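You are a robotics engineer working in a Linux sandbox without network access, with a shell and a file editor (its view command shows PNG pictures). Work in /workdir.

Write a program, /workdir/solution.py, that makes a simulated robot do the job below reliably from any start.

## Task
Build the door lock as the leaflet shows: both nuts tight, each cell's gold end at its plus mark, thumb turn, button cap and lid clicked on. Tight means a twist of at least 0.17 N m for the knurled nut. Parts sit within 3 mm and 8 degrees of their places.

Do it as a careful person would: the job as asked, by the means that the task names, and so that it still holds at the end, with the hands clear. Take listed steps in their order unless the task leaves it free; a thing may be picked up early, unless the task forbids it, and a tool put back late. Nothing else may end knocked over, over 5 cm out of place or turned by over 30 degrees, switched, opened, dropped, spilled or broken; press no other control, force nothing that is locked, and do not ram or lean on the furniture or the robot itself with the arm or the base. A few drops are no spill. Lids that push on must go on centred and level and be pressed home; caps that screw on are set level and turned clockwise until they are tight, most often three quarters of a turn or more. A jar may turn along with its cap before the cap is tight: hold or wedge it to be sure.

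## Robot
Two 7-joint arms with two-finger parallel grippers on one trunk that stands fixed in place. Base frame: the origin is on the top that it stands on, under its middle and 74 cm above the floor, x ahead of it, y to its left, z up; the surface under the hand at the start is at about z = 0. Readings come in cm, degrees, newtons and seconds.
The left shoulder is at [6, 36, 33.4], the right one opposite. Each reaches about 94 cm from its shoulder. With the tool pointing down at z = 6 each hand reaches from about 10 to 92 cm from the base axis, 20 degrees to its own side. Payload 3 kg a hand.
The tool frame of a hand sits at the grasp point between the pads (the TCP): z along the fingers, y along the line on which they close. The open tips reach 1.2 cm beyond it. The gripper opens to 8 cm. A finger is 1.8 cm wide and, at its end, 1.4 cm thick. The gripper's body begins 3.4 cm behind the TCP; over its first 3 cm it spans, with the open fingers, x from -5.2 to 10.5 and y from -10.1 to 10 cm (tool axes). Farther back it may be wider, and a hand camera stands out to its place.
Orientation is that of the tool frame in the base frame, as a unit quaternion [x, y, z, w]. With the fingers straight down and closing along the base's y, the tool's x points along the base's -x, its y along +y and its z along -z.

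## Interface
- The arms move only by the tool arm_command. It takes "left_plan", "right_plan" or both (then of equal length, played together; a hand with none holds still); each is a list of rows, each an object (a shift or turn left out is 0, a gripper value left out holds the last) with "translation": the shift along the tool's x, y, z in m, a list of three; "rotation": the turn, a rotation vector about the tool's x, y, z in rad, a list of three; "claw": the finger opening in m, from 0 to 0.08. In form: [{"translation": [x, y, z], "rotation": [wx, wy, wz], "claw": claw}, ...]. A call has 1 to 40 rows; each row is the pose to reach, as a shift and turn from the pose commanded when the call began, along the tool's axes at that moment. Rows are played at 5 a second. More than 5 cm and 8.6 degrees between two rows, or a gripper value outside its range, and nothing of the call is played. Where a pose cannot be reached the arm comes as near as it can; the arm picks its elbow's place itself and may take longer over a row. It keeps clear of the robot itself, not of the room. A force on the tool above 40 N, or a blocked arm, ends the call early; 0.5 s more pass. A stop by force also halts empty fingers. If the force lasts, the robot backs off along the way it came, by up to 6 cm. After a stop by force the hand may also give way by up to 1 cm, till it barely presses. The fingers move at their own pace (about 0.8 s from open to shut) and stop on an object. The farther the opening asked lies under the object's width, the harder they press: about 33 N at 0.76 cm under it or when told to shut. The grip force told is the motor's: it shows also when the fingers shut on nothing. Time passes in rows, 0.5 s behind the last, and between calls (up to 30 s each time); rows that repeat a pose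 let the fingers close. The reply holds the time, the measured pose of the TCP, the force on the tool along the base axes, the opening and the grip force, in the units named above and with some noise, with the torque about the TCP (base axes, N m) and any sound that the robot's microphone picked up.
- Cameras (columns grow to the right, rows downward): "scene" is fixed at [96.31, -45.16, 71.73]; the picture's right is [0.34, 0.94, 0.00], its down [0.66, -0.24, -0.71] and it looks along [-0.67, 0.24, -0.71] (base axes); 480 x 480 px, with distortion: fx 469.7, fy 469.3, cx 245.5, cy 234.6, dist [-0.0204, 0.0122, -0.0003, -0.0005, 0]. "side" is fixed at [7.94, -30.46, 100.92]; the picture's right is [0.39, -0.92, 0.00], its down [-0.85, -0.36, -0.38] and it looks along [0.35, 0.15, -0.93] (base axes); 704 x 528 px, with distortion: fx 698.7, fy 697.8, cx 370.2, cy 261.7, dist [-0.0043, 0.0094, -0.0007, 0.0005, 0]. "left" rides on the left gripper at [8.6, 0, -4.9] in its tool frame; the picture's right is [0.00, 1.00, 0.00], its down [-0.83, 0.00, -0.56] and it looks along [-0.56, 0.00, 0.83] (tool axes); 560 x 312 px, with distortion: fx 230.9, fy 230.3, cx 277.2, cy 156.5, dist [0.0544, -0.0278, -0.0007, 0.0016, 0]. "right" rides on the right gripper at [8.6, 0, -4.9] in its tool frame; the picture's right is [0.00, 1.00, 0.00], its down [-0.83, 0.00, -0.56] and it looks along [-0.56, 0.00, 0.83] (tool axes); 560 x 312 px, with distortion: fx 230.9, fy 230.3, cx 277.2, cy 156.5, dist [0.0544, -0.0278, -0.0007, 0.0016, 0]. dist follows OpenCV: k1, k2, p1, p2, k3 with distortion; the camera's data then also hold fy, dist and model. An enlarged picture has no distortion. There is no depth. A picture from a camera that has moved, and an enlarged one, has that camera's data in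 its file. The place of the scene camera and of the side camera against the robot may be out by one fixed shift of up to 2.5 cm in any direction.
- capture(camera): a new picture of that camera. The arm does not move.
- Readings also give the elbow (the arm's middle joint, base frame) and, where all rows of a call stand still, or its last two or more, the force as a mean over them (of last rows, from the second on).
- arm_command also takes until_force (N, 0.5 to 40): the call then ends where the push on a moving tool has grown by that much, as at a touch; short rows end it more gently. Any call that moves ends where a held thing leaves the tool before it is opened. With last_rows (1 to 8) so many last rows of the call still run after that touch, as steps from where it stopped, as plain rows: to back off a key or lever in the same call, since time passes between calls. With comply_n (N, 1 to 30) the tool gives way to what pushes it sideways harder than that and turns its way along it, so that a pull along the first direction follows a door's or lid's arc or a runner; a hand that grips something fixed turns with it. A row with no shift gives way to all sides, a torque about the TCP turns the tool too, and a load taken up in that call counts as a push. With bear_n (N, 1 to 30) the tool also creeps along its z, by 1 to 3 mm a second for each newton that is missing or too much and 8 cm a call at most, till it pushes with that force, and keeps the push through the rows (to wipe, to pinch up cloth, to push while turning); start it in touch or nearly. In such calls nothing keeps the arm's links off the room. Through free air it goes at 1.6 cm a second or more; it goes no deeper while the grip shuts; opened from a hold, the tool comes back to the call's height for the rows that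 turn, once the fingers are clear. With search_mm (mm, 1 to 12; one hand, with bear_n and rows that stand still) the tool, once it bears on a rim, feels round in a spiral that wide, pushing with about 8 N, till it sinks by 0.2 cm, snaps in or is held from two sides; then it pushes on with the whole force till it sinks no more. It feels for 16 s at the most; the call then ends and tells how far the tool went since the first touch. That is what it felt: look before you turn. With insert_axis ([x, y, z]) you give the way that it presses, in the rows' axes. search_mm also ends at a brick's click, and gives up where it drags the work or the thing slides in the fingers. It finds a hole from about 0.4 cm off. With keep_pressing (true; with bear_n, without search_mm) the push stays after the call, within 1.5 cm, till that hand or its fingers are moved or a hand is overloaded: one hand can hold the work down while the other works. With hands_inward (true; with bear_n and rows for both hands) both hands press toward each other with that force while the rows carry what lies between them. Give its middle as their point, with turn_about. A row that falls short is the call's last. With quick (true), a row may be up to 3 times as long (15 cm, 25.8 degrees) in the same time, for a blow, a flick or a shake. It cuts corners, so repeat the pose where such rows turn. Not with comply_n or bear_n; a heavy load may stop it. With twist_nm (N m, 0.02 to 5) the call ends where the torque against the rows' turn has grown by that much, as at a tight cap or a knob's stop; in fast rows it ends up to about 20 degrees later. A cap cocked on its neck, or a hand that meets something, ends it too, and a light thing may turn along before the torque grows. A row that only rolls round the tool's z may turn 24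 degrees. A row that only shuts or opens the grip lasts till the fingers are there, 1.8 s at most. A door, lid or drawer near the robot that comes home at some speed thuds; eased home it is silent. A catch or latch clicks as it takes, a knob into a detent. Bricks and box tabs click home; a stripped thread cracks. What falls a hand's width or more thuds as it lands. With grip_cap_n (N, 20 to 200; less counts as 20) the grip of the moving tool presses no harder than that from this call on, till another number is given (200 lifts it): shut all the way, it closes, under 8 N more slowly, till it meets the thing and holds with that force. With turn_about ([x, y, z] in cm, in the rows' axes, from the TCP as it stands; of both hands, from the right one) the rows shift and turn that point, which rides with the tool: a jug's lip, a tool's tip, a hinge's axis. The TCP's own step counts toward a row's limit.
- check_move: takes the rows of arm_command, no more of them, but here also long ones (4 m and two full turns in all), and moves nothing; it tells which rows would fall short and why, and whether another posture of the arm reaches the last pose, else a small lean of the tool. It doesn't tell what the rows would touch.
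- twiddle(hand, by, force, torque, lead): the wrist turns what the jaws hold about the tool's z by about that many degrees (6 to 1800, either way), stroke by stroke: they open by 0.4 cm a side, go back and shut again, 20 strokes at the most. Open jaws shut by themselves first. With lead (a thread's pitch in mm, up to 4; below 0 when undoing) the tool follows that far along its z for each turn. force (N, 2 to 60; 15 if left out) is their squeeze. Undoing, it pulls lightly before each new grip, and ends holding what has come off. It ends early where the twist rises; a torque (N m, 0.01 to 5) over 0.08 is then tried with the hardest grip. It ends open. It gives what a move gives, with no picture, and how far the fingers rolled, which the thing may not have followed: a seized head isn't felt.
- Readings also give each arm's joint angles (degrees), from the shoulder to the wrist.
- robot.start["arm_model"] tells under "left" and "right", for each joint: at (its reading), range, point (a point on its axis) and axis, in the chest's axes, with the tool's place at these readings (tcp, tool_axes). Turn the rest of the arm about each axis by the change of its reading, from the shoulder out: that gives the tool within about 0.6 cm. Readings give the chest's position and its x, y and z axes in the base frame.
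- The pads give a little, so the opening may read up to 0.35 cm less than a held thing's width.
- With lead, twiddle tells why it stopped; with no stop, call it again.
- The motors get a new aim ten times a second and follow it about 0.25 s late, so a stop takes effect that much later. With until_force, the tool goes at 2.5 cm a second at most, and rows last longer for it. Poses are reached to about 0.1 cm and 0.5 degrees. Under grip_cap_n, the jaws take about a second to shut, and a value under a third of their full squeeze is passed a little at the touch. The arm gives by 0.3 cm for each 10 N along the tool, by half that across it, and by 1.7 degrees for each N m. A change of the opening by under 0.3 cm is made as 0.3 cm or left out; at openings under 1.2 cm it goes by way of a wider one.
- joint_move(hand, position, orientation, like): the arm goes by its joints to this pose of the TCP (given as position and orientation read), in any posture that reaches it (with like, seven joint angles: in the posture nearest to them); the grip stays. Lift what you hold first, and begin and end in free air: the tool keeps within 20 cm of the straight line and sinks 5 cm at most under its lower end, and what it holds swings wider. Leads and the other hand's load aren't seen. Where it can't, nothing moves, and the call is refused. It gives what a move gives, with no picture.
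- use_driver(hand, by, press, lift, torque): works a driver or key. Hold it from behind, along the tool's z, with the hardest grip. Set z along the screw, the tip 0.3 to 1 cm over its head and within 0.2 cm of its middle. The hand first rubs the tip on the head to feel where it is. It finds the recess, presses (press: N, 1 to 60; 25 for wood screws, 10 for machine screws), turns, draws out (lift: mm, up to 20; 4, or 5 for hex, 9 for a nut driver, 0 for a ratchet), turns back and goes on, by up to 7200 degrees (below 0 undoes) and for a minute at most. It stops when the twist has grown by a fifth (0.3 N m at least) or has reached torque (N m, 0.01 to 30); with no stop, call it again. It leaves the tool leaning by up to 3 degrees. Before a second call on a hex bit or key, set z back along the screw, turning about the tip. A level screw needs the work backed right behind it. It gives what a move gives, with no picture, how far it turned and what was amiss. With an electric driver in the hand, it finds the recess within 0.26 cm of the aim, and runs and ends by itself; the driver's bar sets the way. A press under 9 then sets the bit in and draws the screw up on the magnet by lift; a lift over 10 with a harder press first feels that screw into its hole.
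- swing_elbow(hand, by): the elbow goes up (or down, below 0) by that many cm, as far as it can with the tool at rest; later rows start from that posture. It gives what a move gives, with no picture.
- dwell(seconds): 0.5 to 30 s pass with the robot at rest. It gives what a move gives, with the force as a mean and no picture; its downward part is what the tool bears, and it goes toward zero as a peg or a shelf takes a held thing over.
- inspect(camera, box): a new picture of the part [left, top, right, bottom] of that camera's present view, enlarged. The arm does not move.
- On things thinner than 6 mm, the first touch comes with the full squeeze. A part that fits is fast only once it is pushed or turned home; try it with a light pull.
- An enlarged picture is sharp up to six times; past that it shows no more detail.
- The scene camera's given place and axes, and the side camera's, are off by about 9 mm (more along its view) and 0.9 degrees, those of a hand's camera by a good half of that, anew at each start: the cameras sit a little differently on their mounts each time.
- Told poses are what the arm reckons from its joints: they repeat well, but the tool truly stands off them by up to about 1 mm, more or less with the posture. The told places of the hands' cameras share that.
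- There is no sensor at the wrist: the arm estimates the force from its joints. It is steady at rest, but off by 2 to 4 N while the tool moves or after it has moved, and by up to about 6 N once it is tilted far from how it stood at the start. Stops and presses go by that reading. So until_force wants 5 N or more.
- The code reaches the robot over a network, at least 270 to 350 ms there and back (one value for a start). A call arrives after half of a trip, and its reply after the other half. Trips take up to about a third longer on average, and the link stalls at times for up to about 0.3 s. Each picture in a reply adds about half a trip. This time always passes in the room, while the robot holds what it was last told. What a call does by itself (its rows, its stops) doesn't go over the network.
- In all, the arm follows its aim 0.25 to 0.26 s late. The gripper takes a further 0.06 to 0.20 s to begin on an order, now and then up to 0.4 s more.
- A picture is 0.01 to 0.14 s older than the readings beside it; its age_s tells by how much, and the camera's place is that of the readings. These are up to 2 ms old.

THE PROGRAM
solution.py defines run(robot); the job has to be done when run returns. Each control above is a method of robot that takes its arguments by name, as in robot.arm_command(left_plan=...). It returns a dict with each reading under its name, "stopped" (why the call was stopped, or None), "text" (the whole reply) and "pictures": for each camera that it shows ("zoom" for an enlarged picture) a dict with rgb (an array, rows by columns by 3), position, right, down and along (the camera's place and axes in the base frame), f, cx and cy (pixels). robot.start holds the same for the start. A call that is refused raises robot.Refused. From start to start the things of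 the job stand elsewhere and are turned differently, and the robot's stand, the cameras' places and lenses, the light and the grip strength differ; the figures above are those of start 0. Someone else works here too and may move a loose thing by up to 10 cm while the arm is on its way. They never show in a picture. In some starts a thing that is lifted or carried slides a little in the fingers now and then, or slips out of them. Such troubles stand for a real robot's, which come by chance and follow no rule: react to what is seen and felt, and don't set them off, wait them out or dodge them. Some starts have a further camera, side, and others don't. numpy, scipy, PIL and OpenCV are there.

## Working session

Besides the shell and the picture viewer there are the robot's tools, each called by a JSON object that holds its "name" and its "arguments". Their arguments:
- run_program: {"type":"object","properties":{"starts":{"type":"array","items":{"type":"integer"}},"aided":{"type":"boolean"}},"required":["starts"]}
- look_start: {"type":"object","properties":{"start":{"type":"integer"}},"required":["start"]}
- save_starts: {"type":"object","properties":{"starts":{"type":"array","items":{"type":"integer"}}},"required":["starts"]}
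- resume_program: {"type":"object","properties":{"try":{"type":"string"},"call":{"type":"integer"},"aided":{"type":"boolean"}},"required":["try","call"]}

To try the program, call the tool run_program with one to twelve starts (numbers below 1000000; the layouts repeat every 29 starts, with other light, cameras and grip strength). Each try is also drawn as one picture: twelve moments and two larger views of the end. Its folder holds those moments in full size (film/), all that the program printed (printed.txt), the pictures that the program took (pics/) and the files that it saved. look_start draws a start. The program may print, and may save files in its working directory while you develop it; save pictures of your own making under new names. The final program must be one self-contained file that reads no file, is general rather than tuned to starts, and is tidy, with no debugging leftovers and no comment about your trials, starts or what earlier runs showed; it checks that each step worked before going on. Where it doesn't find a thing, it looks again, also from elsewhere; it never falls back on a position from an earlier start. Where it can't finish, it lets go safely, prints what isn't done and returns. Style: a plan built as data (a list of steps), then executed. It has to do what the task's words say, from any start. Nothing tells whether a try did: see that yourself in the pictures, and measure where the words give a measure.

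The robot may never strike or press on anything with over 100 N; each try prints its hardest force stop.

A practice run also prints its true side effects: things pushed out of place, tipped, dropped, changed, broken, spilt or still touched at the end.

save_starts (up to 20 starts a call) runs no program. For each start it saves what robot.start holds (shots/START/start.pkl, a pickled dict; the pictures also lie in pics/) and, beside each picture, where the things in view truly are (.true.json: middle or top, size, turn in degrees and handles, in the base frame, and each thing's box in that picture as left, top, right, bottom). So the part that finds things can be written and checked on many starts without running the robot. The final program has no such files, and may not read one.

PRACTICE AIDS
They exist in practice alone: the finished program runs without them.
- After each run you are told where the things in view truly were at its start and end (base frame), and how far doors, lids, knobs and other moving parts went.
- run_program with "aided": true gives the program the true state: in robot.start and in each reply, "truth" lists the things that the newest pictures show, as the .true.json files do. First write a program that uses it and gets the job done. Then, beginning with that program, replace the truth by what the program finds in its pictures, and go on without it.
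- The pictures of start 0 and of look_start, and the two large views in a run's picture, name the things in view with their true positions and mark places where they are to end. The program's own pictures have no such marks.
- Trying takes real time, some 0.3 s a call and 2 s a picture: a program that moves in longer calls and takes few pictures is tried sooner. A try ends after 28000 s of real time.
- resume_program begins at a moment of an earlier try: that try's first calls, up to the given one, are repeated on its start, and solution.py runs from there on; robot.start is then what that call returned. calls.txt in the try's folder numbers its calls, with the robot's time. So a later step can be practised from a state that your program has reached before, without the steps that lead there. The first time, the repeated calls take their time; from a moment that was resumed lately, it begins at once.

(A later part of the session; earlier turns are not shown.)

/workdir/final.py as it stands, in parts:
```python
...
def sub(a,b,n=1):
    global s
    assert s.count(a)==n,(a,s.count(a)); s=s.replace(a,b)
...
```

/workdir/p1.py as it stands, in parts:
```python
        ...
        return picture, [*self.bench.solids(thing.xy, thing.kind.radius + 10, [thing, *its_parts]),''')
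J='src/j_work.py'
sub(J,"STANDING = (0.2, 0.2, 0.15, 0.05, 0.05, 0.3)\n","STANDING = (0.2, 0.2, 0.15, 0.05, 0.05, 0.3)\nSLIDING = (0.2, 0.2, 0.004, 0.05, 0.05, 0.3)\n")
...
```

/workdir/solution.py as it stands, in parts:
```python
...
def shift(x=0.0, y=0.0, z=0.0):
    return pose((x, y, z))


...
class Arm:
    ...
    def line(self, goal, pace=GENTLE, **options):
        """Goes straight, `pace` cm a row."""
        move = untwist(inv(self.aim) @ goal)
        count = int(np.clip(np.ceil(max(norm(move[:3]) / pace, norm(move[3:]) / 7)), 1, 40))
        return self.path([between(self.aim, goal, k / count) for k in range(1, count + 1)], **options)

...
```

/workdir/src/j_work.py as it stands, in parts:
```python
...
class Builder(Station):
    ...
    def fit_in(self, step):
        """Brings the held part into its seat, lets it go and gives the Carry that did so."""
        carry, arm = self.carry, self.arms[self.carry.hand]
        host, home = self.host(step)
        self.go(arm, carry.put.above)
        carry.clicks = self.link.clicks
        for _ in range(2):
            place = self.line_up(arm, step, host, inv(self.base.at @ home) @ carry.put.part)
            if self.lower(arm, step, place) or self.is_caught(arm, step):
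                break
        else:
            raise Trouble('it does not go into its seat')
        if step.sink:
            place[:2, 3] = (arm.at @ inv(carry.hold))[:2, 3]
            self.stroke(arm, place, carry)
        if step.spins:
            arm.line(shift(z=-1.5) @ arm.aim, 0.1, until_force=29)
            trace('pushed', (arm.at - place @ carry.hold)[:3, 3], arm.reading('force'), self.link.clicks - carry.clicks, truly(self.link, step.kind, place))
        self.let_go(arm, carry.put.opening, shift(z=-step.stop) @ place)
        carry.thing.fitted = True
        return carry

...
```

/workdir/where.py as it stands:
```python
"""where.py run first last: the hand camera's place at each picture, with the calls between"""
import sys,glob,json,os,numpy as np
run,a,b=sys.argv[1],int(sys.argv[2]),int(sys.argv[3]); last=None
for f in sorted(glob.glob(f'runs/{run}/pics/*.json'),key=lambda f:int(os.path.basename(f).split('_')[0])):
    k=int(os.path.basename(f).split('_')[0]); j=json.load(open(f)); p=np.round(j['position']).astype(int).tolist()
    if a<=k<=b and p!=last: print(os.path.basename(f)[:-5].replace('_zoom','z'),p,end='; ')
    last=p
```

View /workdir/view/b.png

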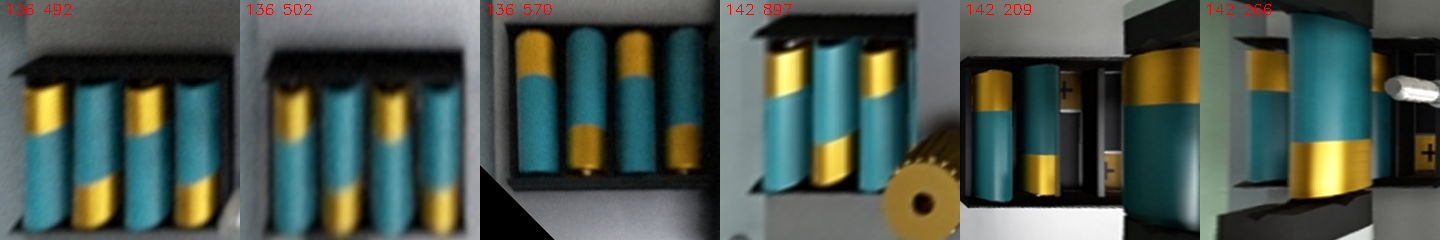

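View /workdir/view/a.png

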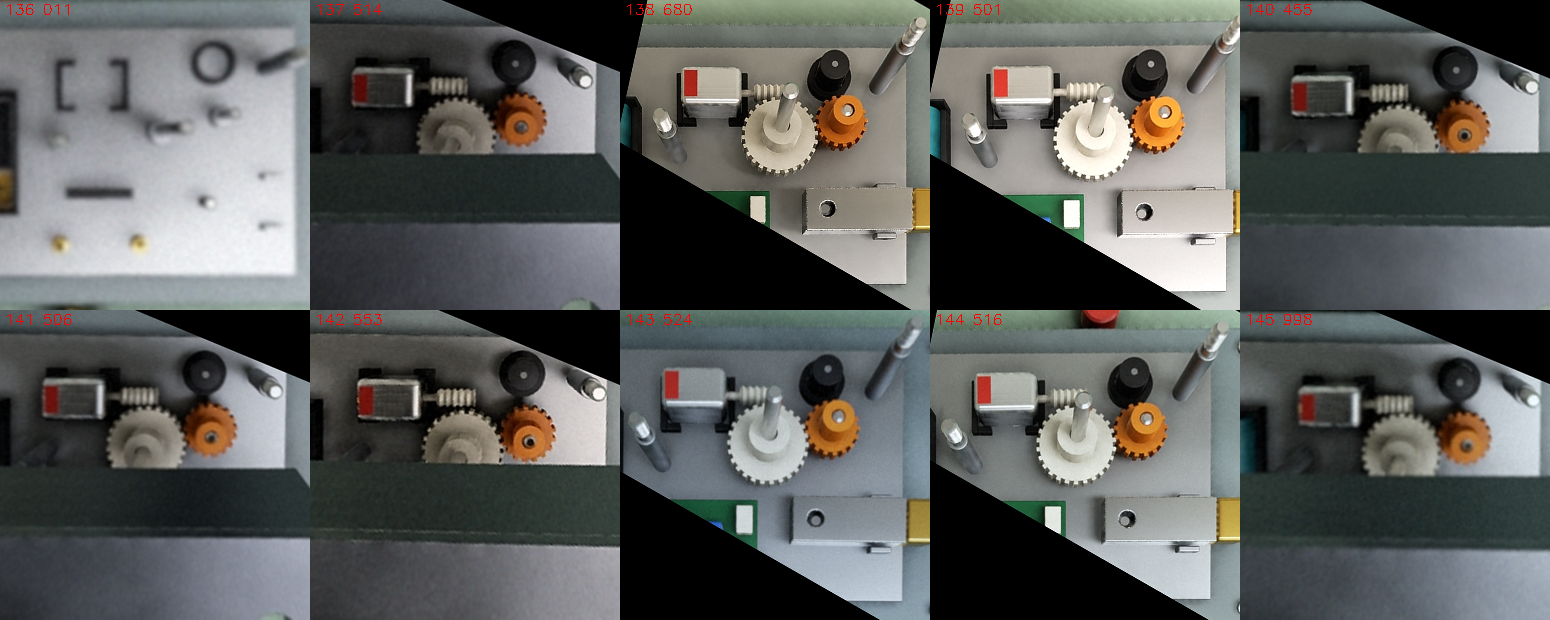

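View /workdir/view/c.png

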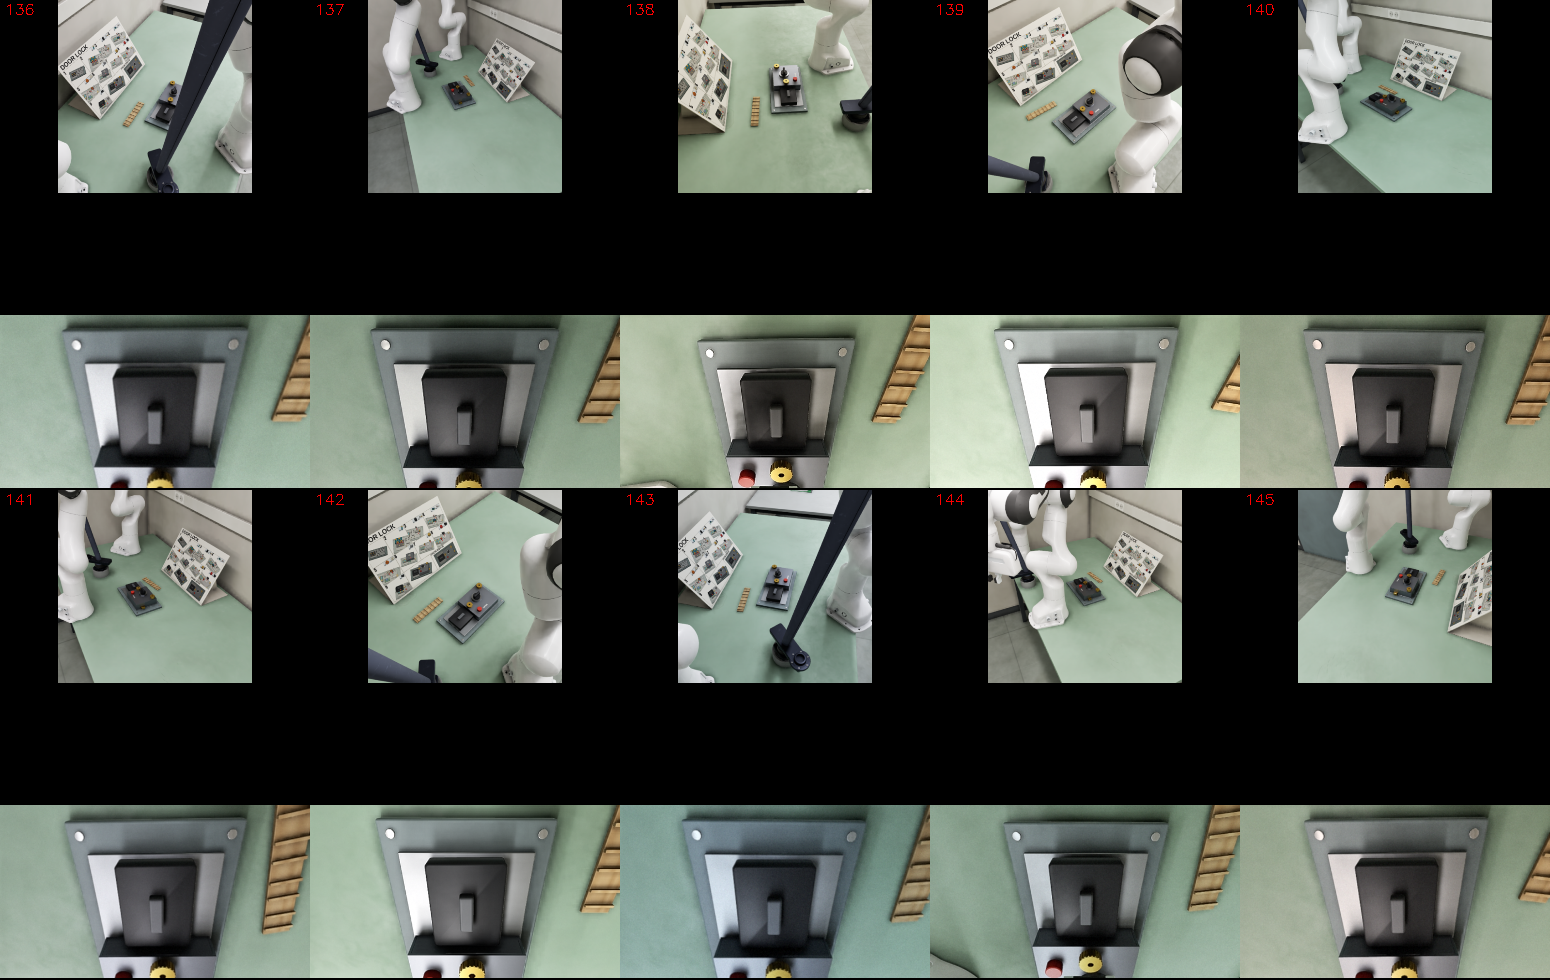

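```bash
cd /workdir && grep -c "thumb turn: the .* did not get" runs/058_*/printed.txt runs/054_*/printed.txt | grep -v ':0'; python where.py 059_start144 880 1200 | cut -c1-2500; echo; echo; tail -260 runs/059_start144/calls.txt | head -130 | awk '{printf "%s:%.1f:%s ", $1,$2-p,substr($4,1,3); p=$2}'; echo; grep -h "pushed" runs/05[5-7]_*/trace.txt | cut -c1-220; cat exp/full.py | head -30; cat mkresume.py
```

```text
runs/058_start128/printed.txt:1
882z [43, 7, 20]; 890_left [42, 12, 17]; 893z [42, 12, 9]; 900z [27, -16, 13]; 912z [27, -16, 19]; 919_right [38, -59, 18]; 922z [38, -59, 10]; 930z [43, -6, 18]; 943_left [42, 12, 18]; 946z [43, 12, 10]; 953z [31, -19, 15]; 965z [51, 3, 18]; 971_left [42, 6, 36]; 975_left [28, -20, 32]; 984_left [34, 3, 18]; 987z [34, 3, 10]; 998z [32, -36, 15]; 1009z [51, 3, 18]; 1015_left [43, 6, 36]; 1019_left [28, -20, 32]; 1027_left [51, 3, 18]; 1030z [51, 3, 10]; 1039z [32, -19, 15]; 1051z [51, 3, 18]; 1058_left [42, 1, 36]; 1063_left [32, -21, 32]; 1072_left [34, 4, 18]; 1075z [34, 3, 10]; 1087z [32, -36, 15]; 1097z [51, 3, 18]; 1104_left [43, 1, 36]; 1109_left [32, -21, 32]; 1118_left [51, 4, 18]; 1121z [51, 3, 9]; 1129z [32, -19, 15]; 1145z [31, -19, 19]; 1149_left [40, -34, 20]; 1152z [40, -34, 11]; 1163z [31, -12, 16]; 1176z [31, -9, 19]; 


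851:1635.2:joi 852:3.0:joi 853:2.7:joi 854:1.6:joi 855:1.2:arm 856:0.3:cap 857:0.5:ins 858:4.7:arm 859:0.3:ins 860:2.2:arm 861:1.6:arm 862:3.3:arm 863:2.3:joi 864:2.6:joi 865:2.6:joi 866:1.7:joi 867:0.2:ins 868:5.0:arm 869:2.7:arm 870:1.2:arm 871:2.6:arm 872:2.7:joi 873:2.4:joi 874:2.2:joi 875:1.7:joi 876:2.1:joi 877:1.9:joi 878:1.4:arm 879:0.3:cap 880:0.5:ins 881:4.7:arm 882:0.3:ins 883:2.2:arm 884:1.6:arm 885:2.6:arm 886:1.7:joi 887:1.8:joi 888:2.1:arm 889:0.3:ins 890:0.6:cap 891:1.6:arm 892:2.5:arm 893:3.8:arm 894:1.8:arm 895:1.0:arm 896:3.8:arm 897:1.0:arm 898:2.0:arm 899:2.6:joi 900:2.6:joi 901:0.3:ins 902:5.1:arm 903:2.3:arm 904:1.3:arm 905:2.6:arm 906:3.7:joi 907:0.3:cap 908:1.6:ins 909:4.2:joi 910:1.6:arm 911:0.3:cap 912:0.5:ins 913:0.6:ins 914:0.6:ins 915:0.7:ins 916:0.6:ins 917:2.7:joi 918:1.4:arm 919:0.3:cap 920:0.5:ins 921:6.0:arm 922:0.3:ins 923:1.9:ins 924:2.2:arm 925:1.6:arm 926:2.7:arm 927:1.9:joi 928:2.0:joi 929:2.4:joi 930:2.4:joi 931:1.3:joi 932:2.0:arm 933:0.3:ins 934:0.6:cap 935:1.4:arm 936:2.6:arm 937:1.0:arm 938:4.0:arm 939:1.1:arm 940:2.0:arm 941:2.0:joi 942:2.0:joi 943:1.8:joi 944:0.3:ins 945:5.1:arm 946:2.6:arm 947:1.2:arm 948:2.6:arm 949:3.7:joi 950:0.3:cap 951:1.5:ins 952:4.1:joi 953:1.9:arm 954:0.3:cap 955:0.5:ins 956:0.6:ins 957:0.5:ins 958:0.6:ins 959:0.6:ins 960:5.7:joi 961:1.6:arm 962:0.3:cap 963:0.5:ins 964:5.8:arm 965:0.3:ins 966:1.8:ins 967:2.2:arm 968:1.6:arm 969:2.7:arm 970:2.3:joi 971:2.3:joi 972:2.0:arm 973:0.3:ins 974:0.6:cap 975:1.6:arm 976:2.4:arm 977:3.8:arm 978:1.6:arm 979:1.0:arm 980:3.8:arm 
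787: pushed [0.11 -0.06 -0.16] [1.50 2.10 -0.20] 1 TRUE [0.02 -0.08 -0.11] 0 tilt 0
1116: pushed [-0.15 0.04 -0.01] [-2.00 -1.50 0.70] 1 TRUE [0.07 -0.01 -0.09] 0 tilt 0
1001: pushed [-0.05 0.07 -0.05] [1.60 -0.70 1.50] 1 TRUE [-0.04 0.02 -0.06] -1 tilt 0
860: pushed [0.10 -0.06 -0.16] [-1.00 0.70 0.70] 1 TRUE [-0.06 -0.07 -0.14] -0 tilt 0

_run=run
def run(robot):
    c0=_time.process_time()
    for c,p in robot.start['pictures'].items(): LOG.append(dict(call=-1-len(LOG),cam=c,box=None,pic=dict(p,rgb=cv2.imencode('.png',p['rgb'])[1]),read={a:v for a,v in robot.start.items() if a not in('pictures','arm_model')},state=None))
    try: _run(robot)
    except Exception: trace(traceback.format_exc()); print('CRASH',traceback.format_exc()[-300:])
    save(); trace('END cpu',_time.process_time()-c0)
"""mkresume.py run:call[:nsteps[:x,y]] ...: solution.py goes on from those calls (hands free); the state is picked by time"""
from lib import *
import re,subprocess
ALL=[]; extra=[a for a in sys.argv[1:] if a.endswith('.py')]
for a in sys.argv[1:]:
    if a in extra: continue
    run,call,*rest=a.split(':'); call=int(call); n=int(rest[0]) if rest else 99
    L=load(run); e=L[max(c for c in L if c<=call)]; st=e['state']
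    ALL.append(dict(t=e['read']['t'],things=[(a,T.tolist(),f,v) for a,T,f,v in st['things']],mount={h:m.tolist() for h,m in st['mount'].items()},tall=np.array(st['tall']).tolist(),call=call,n=n,gaps=[list(map(float,g.split(','))) for g in rest[1:]]))
    print(run,e['read']['t'],[(a,f) for a,T,f,v in st['things']])
open('exp/_state.py','w').write('\nALL='+repr(ALL)+'\nS0={}\n')
subprocess.run(['python','build.py','exp/dev.py','exp/_state.py','exp/resume.py',*extra,'exp/full.py'])
```

```bash
cd /workdir && cat $(ls runs/049_*/printed.txt runs/054_*/printed.txt runs/058_*/printed.txt runs/059_*/printed.txt | grep -v -E 'start(102|130|131)') | grep Trouble | sed -E 's/(left|right) //' | sort | uniq -c | sort -rn | head -40; grep -l "cell: the hand met" runs/049_*/printed.txt runs/054_*/printed.txt runs/058_*/printed.txt runs/059_*/printed.txt; for r in 136 142; do python where.py 059_start$r 60 330 | cut -c1-1500; echo; done
```

```text
      9 Trouble with the cell: the hand met something.
      8 Trouble with the thumb turn: the hand did not get where it was sent.
      7 Trouble with the cell: it is not under the hand.
      7 Trouble with the board: it does not lie as it did.
      6 Trouble with the nut: the hand was stopped.
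      6 Trouble with the motor: it does not lie as it did.
      3 Trouble with the nut: it is not under the hand.
      3 Trouble with the cover: the hand was stopped.
      3 Trouble with the cell: the hand was stopped.
      3 Trouble with the cell: the arm was stopped on its way.
      2 Trouble with the nut: the arm was stopped on its way.
      2 Trouble with the motor: the hand was stopped.
      2 Trouble with the large gear: the arm was stopped on its way.
      2 Trouble with the large gear: it is not under the hand.
      2 Trouble with the cell: there is no room for the fingers.
      2 Trouble with the bolt: the hand was stopped.
      1 Trouble with the small gear: the hand met something.
      1 Trouble with the small gear: the arm was stopped on its way.
      1 Trouble with the small gear: joint_move was refused: it found no way there; nothing moved.
      1 Trouble with the nut: it does not lie as it did.
      1 Trouble with the nut: it does not go into its seat.
      1 Trouble with the motor: it lies askew in the fingers.
      1 Trouble with the motor: it is not under the hand.
      1 Trouble with the lid: it does not lie as it did.
      1 Trouble with the cover: it is not under the hand.
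      1 Trouble with the cell: the fingers did not get it right.
      1 Trouble with the cell: it is not in its seat.
      1 Trouble with the cell: it does not go into its seat.
      1 Trouble with the buzzer: the hand was stopped.
      1 Trouble with the buzzer: the hand did not get where it was sent.
      1 Trouble with the buzzer: the arm was stopped on its way.
      1 Trouble with the button cap: there is no room for the fingers.
      1 Trouble with the bolt: the fingers did not get it right.
      1 Trouble with the bolt: it is not under the hand.
      1 Trouble with the board: it is not under the hand.
runs/049_start107/printed.txt
runs/054_start113/printed.txt
runs/054_start121/printed.txt
runs/058_start125/printed.txt
runs/058_start133/printed.txt
runs/059_start136/printed.txt
runs/059_start142/printed.txt
065_left [25, 7, 36]; 066z [25, 7, 35]; 074_left [65, -24, 31]; 086_right [32, -55, 36]; 098_right [-11, 3, 31]; 114_right [45, -8, 31]; 119_right [26, 23, 30]; 124_right [36, -4, 18]; 127z [36, -4, 9]; 134z [57, -33, 18]; 147_left [48, -25, 18]; 151z [48, -25, 9]; 159z [19, -4, 10]; 175z [17, -6, 19]; 184_right [32, -11, 18]; 189z [32, -11, 9]; 194_right [27, -12, 32]; 203_left [30, 7, 18]; 208z [30, 7, 9]; 214z [57, -16, 18]; 222_left [48, -25, 18]; 225z [48, -25, 9]; 233z [20, -5, 10]; 249z [22, -3, 19]; 258_right [12, 6, 18]; 261z [12, 6, 9]; 267z [29, -6, 18]; 283z [29, -6, 9]; 289z [34, -19, 10]; 305z [32, -21, 19]; 314_right [20, 7, 18]; 317z [20, 7, 9]; 323z [28, 6, 18]; 

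063_left [42, -10, 36]; 071_left [15, 13, 31]; 081_right [59, -46, 36]; 092_left [28, 6, 18]; 097z [28, 7, 9]; 104z [19, -4, 10]; 123z [17, -6, 19]; 126_left [29, 6, 18]; 130z [29, 6, 9]; 138z [20, -5, 10]; 156z [22, -3, 19]; 159_left [33, -4, 18]; 163z [33, -4, 9]; 168_left [24, -9, 32]; 175_left [30, 8, 18]; 179z [30, 9, 9]; 186z [34, -26, 18]; 194_left [21, -27, 18]; 198z [21, -28, 9]; 208z [21, -7, 10]; 224z [19, -8, 19]; 229_left [24, -12, 18]; 232z [24, -12, 9]; 244z [33, -27, 18]; 252_left [21, -27, 18]; 255z [21, -28, 9]; 265z [35, -20, 10]; 282z [37, -18, 19]; 285_left [29, -20, 17]; 288z [29, -20, 9]; 295z [39, -10, 10]; 304z [39, -10, 19]; 307_left [42, -42, 20]; 311z [44, -44, 11]; 317z [25, -33, 20]; 325_left [36, -33, 18]; 328z [36, -34, 9]; 
```

```bash
cd /workdir && python - <<'E'
import cv2,glob,numpy as np
t=[]
for r,ks in (('059_start136',(184,189,203,208)),('059_start142',(159,163,175,179))):
    row=[]
    for k in ks:
        f=glob.glob(f'runs/{r}/pics/{k:03d}_*.png')[0]; im=cv2.resize(cv2.imread(f),(400,223)); cv2.putText(im,f'{r[9:]} {k}',(4,14),0,.5,(0,0,255),1); row.append(im)
    t.append(np.hstack(row))
cv2.imwrite('view/a.png',np.vstack(t))
E
sed -n '150,200p' runs/059_start136/calls.txt | awk '{printf "%s:%.1f:%s ", $1,$2-p,substr($4,1,3); p=$2}'; echo; grep -h -B12 "cell: the hand met" runs/04*/trace.txt runs/05*/trace.txt 2>/dev/null | cut -c1-200 | tail -30
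```

```text
150:295.9:joi 151:3.0:joi 152:2.2:joi 153:1.5:arm 154:0.3:cap 155:0.5:ins 156:0.6:ins 157:4.7:arm 158:0.3:ins 159:2.4:arm 160:2.7:arm 161:2.3:joi 162:1.7:arm 163:0.3:cap 164:0.5:ins 165:6.3:joi 166:3.2:joi 167:2.9:joi 168:2.1:joi 169:2.1:joi 170:1.2:arm 171:0.3:cap 172:0.5:ins 173:0.6:ins 174:4.8:arm 175:0.3:ins 176:2.2:arm 177:1.9:arm 178:2.7:arm 179:2.3:joi 180:2.4:joi 181:0.3:ins 182:4.9:arm 183:2.7:arm 184:1.2:arm 185:2.6:arm 186:3.4:joi 187:1.6:arm 188:0.4:cap 189:0.5:ins 190:4.6:arm 191:0.4:ins 192:2.0:arm 193:1.8:arm 194:2.6:arm 195:2.2:joi 196:2.2:joi 197:3.5:arm 198:0.3:ins 199:0.7:cap 200:1.4:arm 
```

View /workdir/view/a.png

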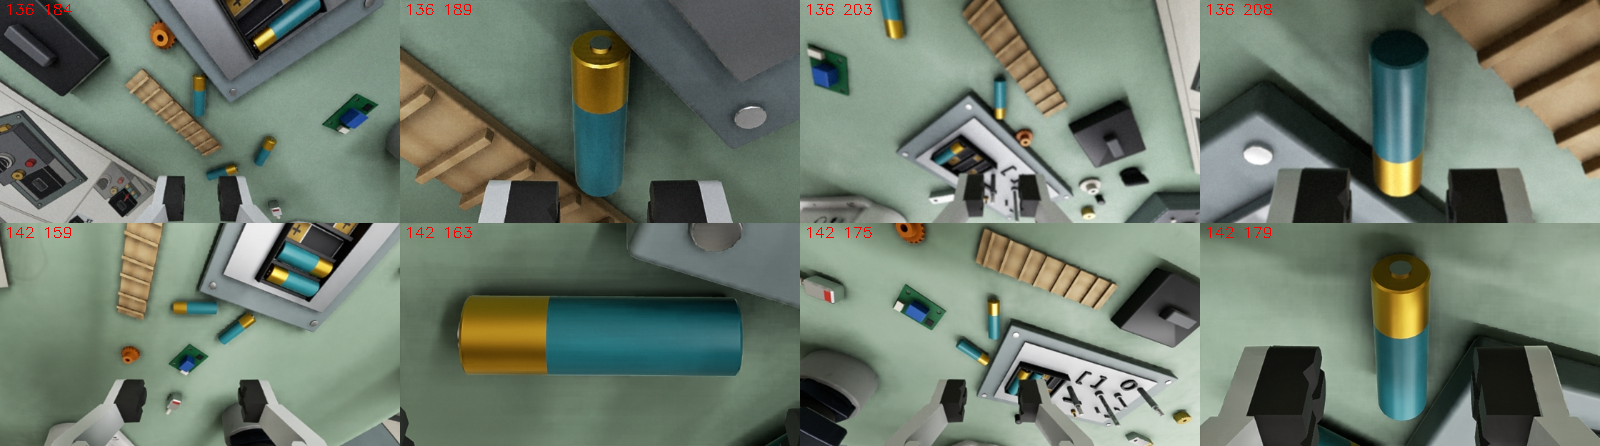

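```bash
cd /workdir && python - <<'E'
from ed import sub
sub('src/j_work.py',"arm.line(shift(z=-1.5) @ arm.aim, 0.1, until_force=29)","arm.line(shift(z=-2.4) @ arm.aim, 0.1, until_force=29)")
E
python final.py && python smoke.py && diff final_v4.py solution.py; cp solution.py final_v5.py; sed -n 1,40p solution.py; grep -n -i -E "#.*(start [0-9]|trial|earlier run|debug|TODO)" solution.py
```

```text
2585 lines, longest 138
first call joint_move
2448c2448
<             arm.line(shift(z=-1.5) @ arm.aim, 0.1, until_force=29)
---
>             arm.line(shift(z=-2.4) @ arm.aim, 0.1, until_force=29)
"""Builds the door lock of the leaflet with two arms and their hand cameras.

Lengths are in cm and angles in degrees unless a name says otherwise. A pose is a 4 x 4 matrix.
"""
import itertools
from collections import Counter
from contextlib import suppress
from dataclasses import dataclass, replace
from functools import cache, cached_property, partial

import cv2
import numpy as np
from scipy import ndimage
from scipy.spatial import ConvexHull
from scipy.spatial.distance import cdist
from scipy.spatial.transform import Rotation


# ---------------------------------------------------------------- poses

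def pose(xyz=(0, 0, 0), yaw=0.0):
    """A shift and a turn about z."""
    c, s = np.cos(np.radians(yaw)), np.sin(np.radians(yaw))
    return np.array([[c, -s, 0, xyz[0]], [s, c, 0, xyz[1]], [0, 0, 1, xyz[2]], [0, 0, 0, 1.0]])


def shift(x=0.0, y=0.0, z=0.0):
    return pose((x, y, z))


def twist(v):
    """The pose given by three shifts and a rotation vector."""
    T = pose(v[:3])
    T[:3, :3] = cv2.Rodrigues(np.radians(np.array(v[3:6], float)))[0]
    return T


def turn(x=0.0, y=0.0, z=0.0):
    return twist([0, 0, 0, x, y, z])
```

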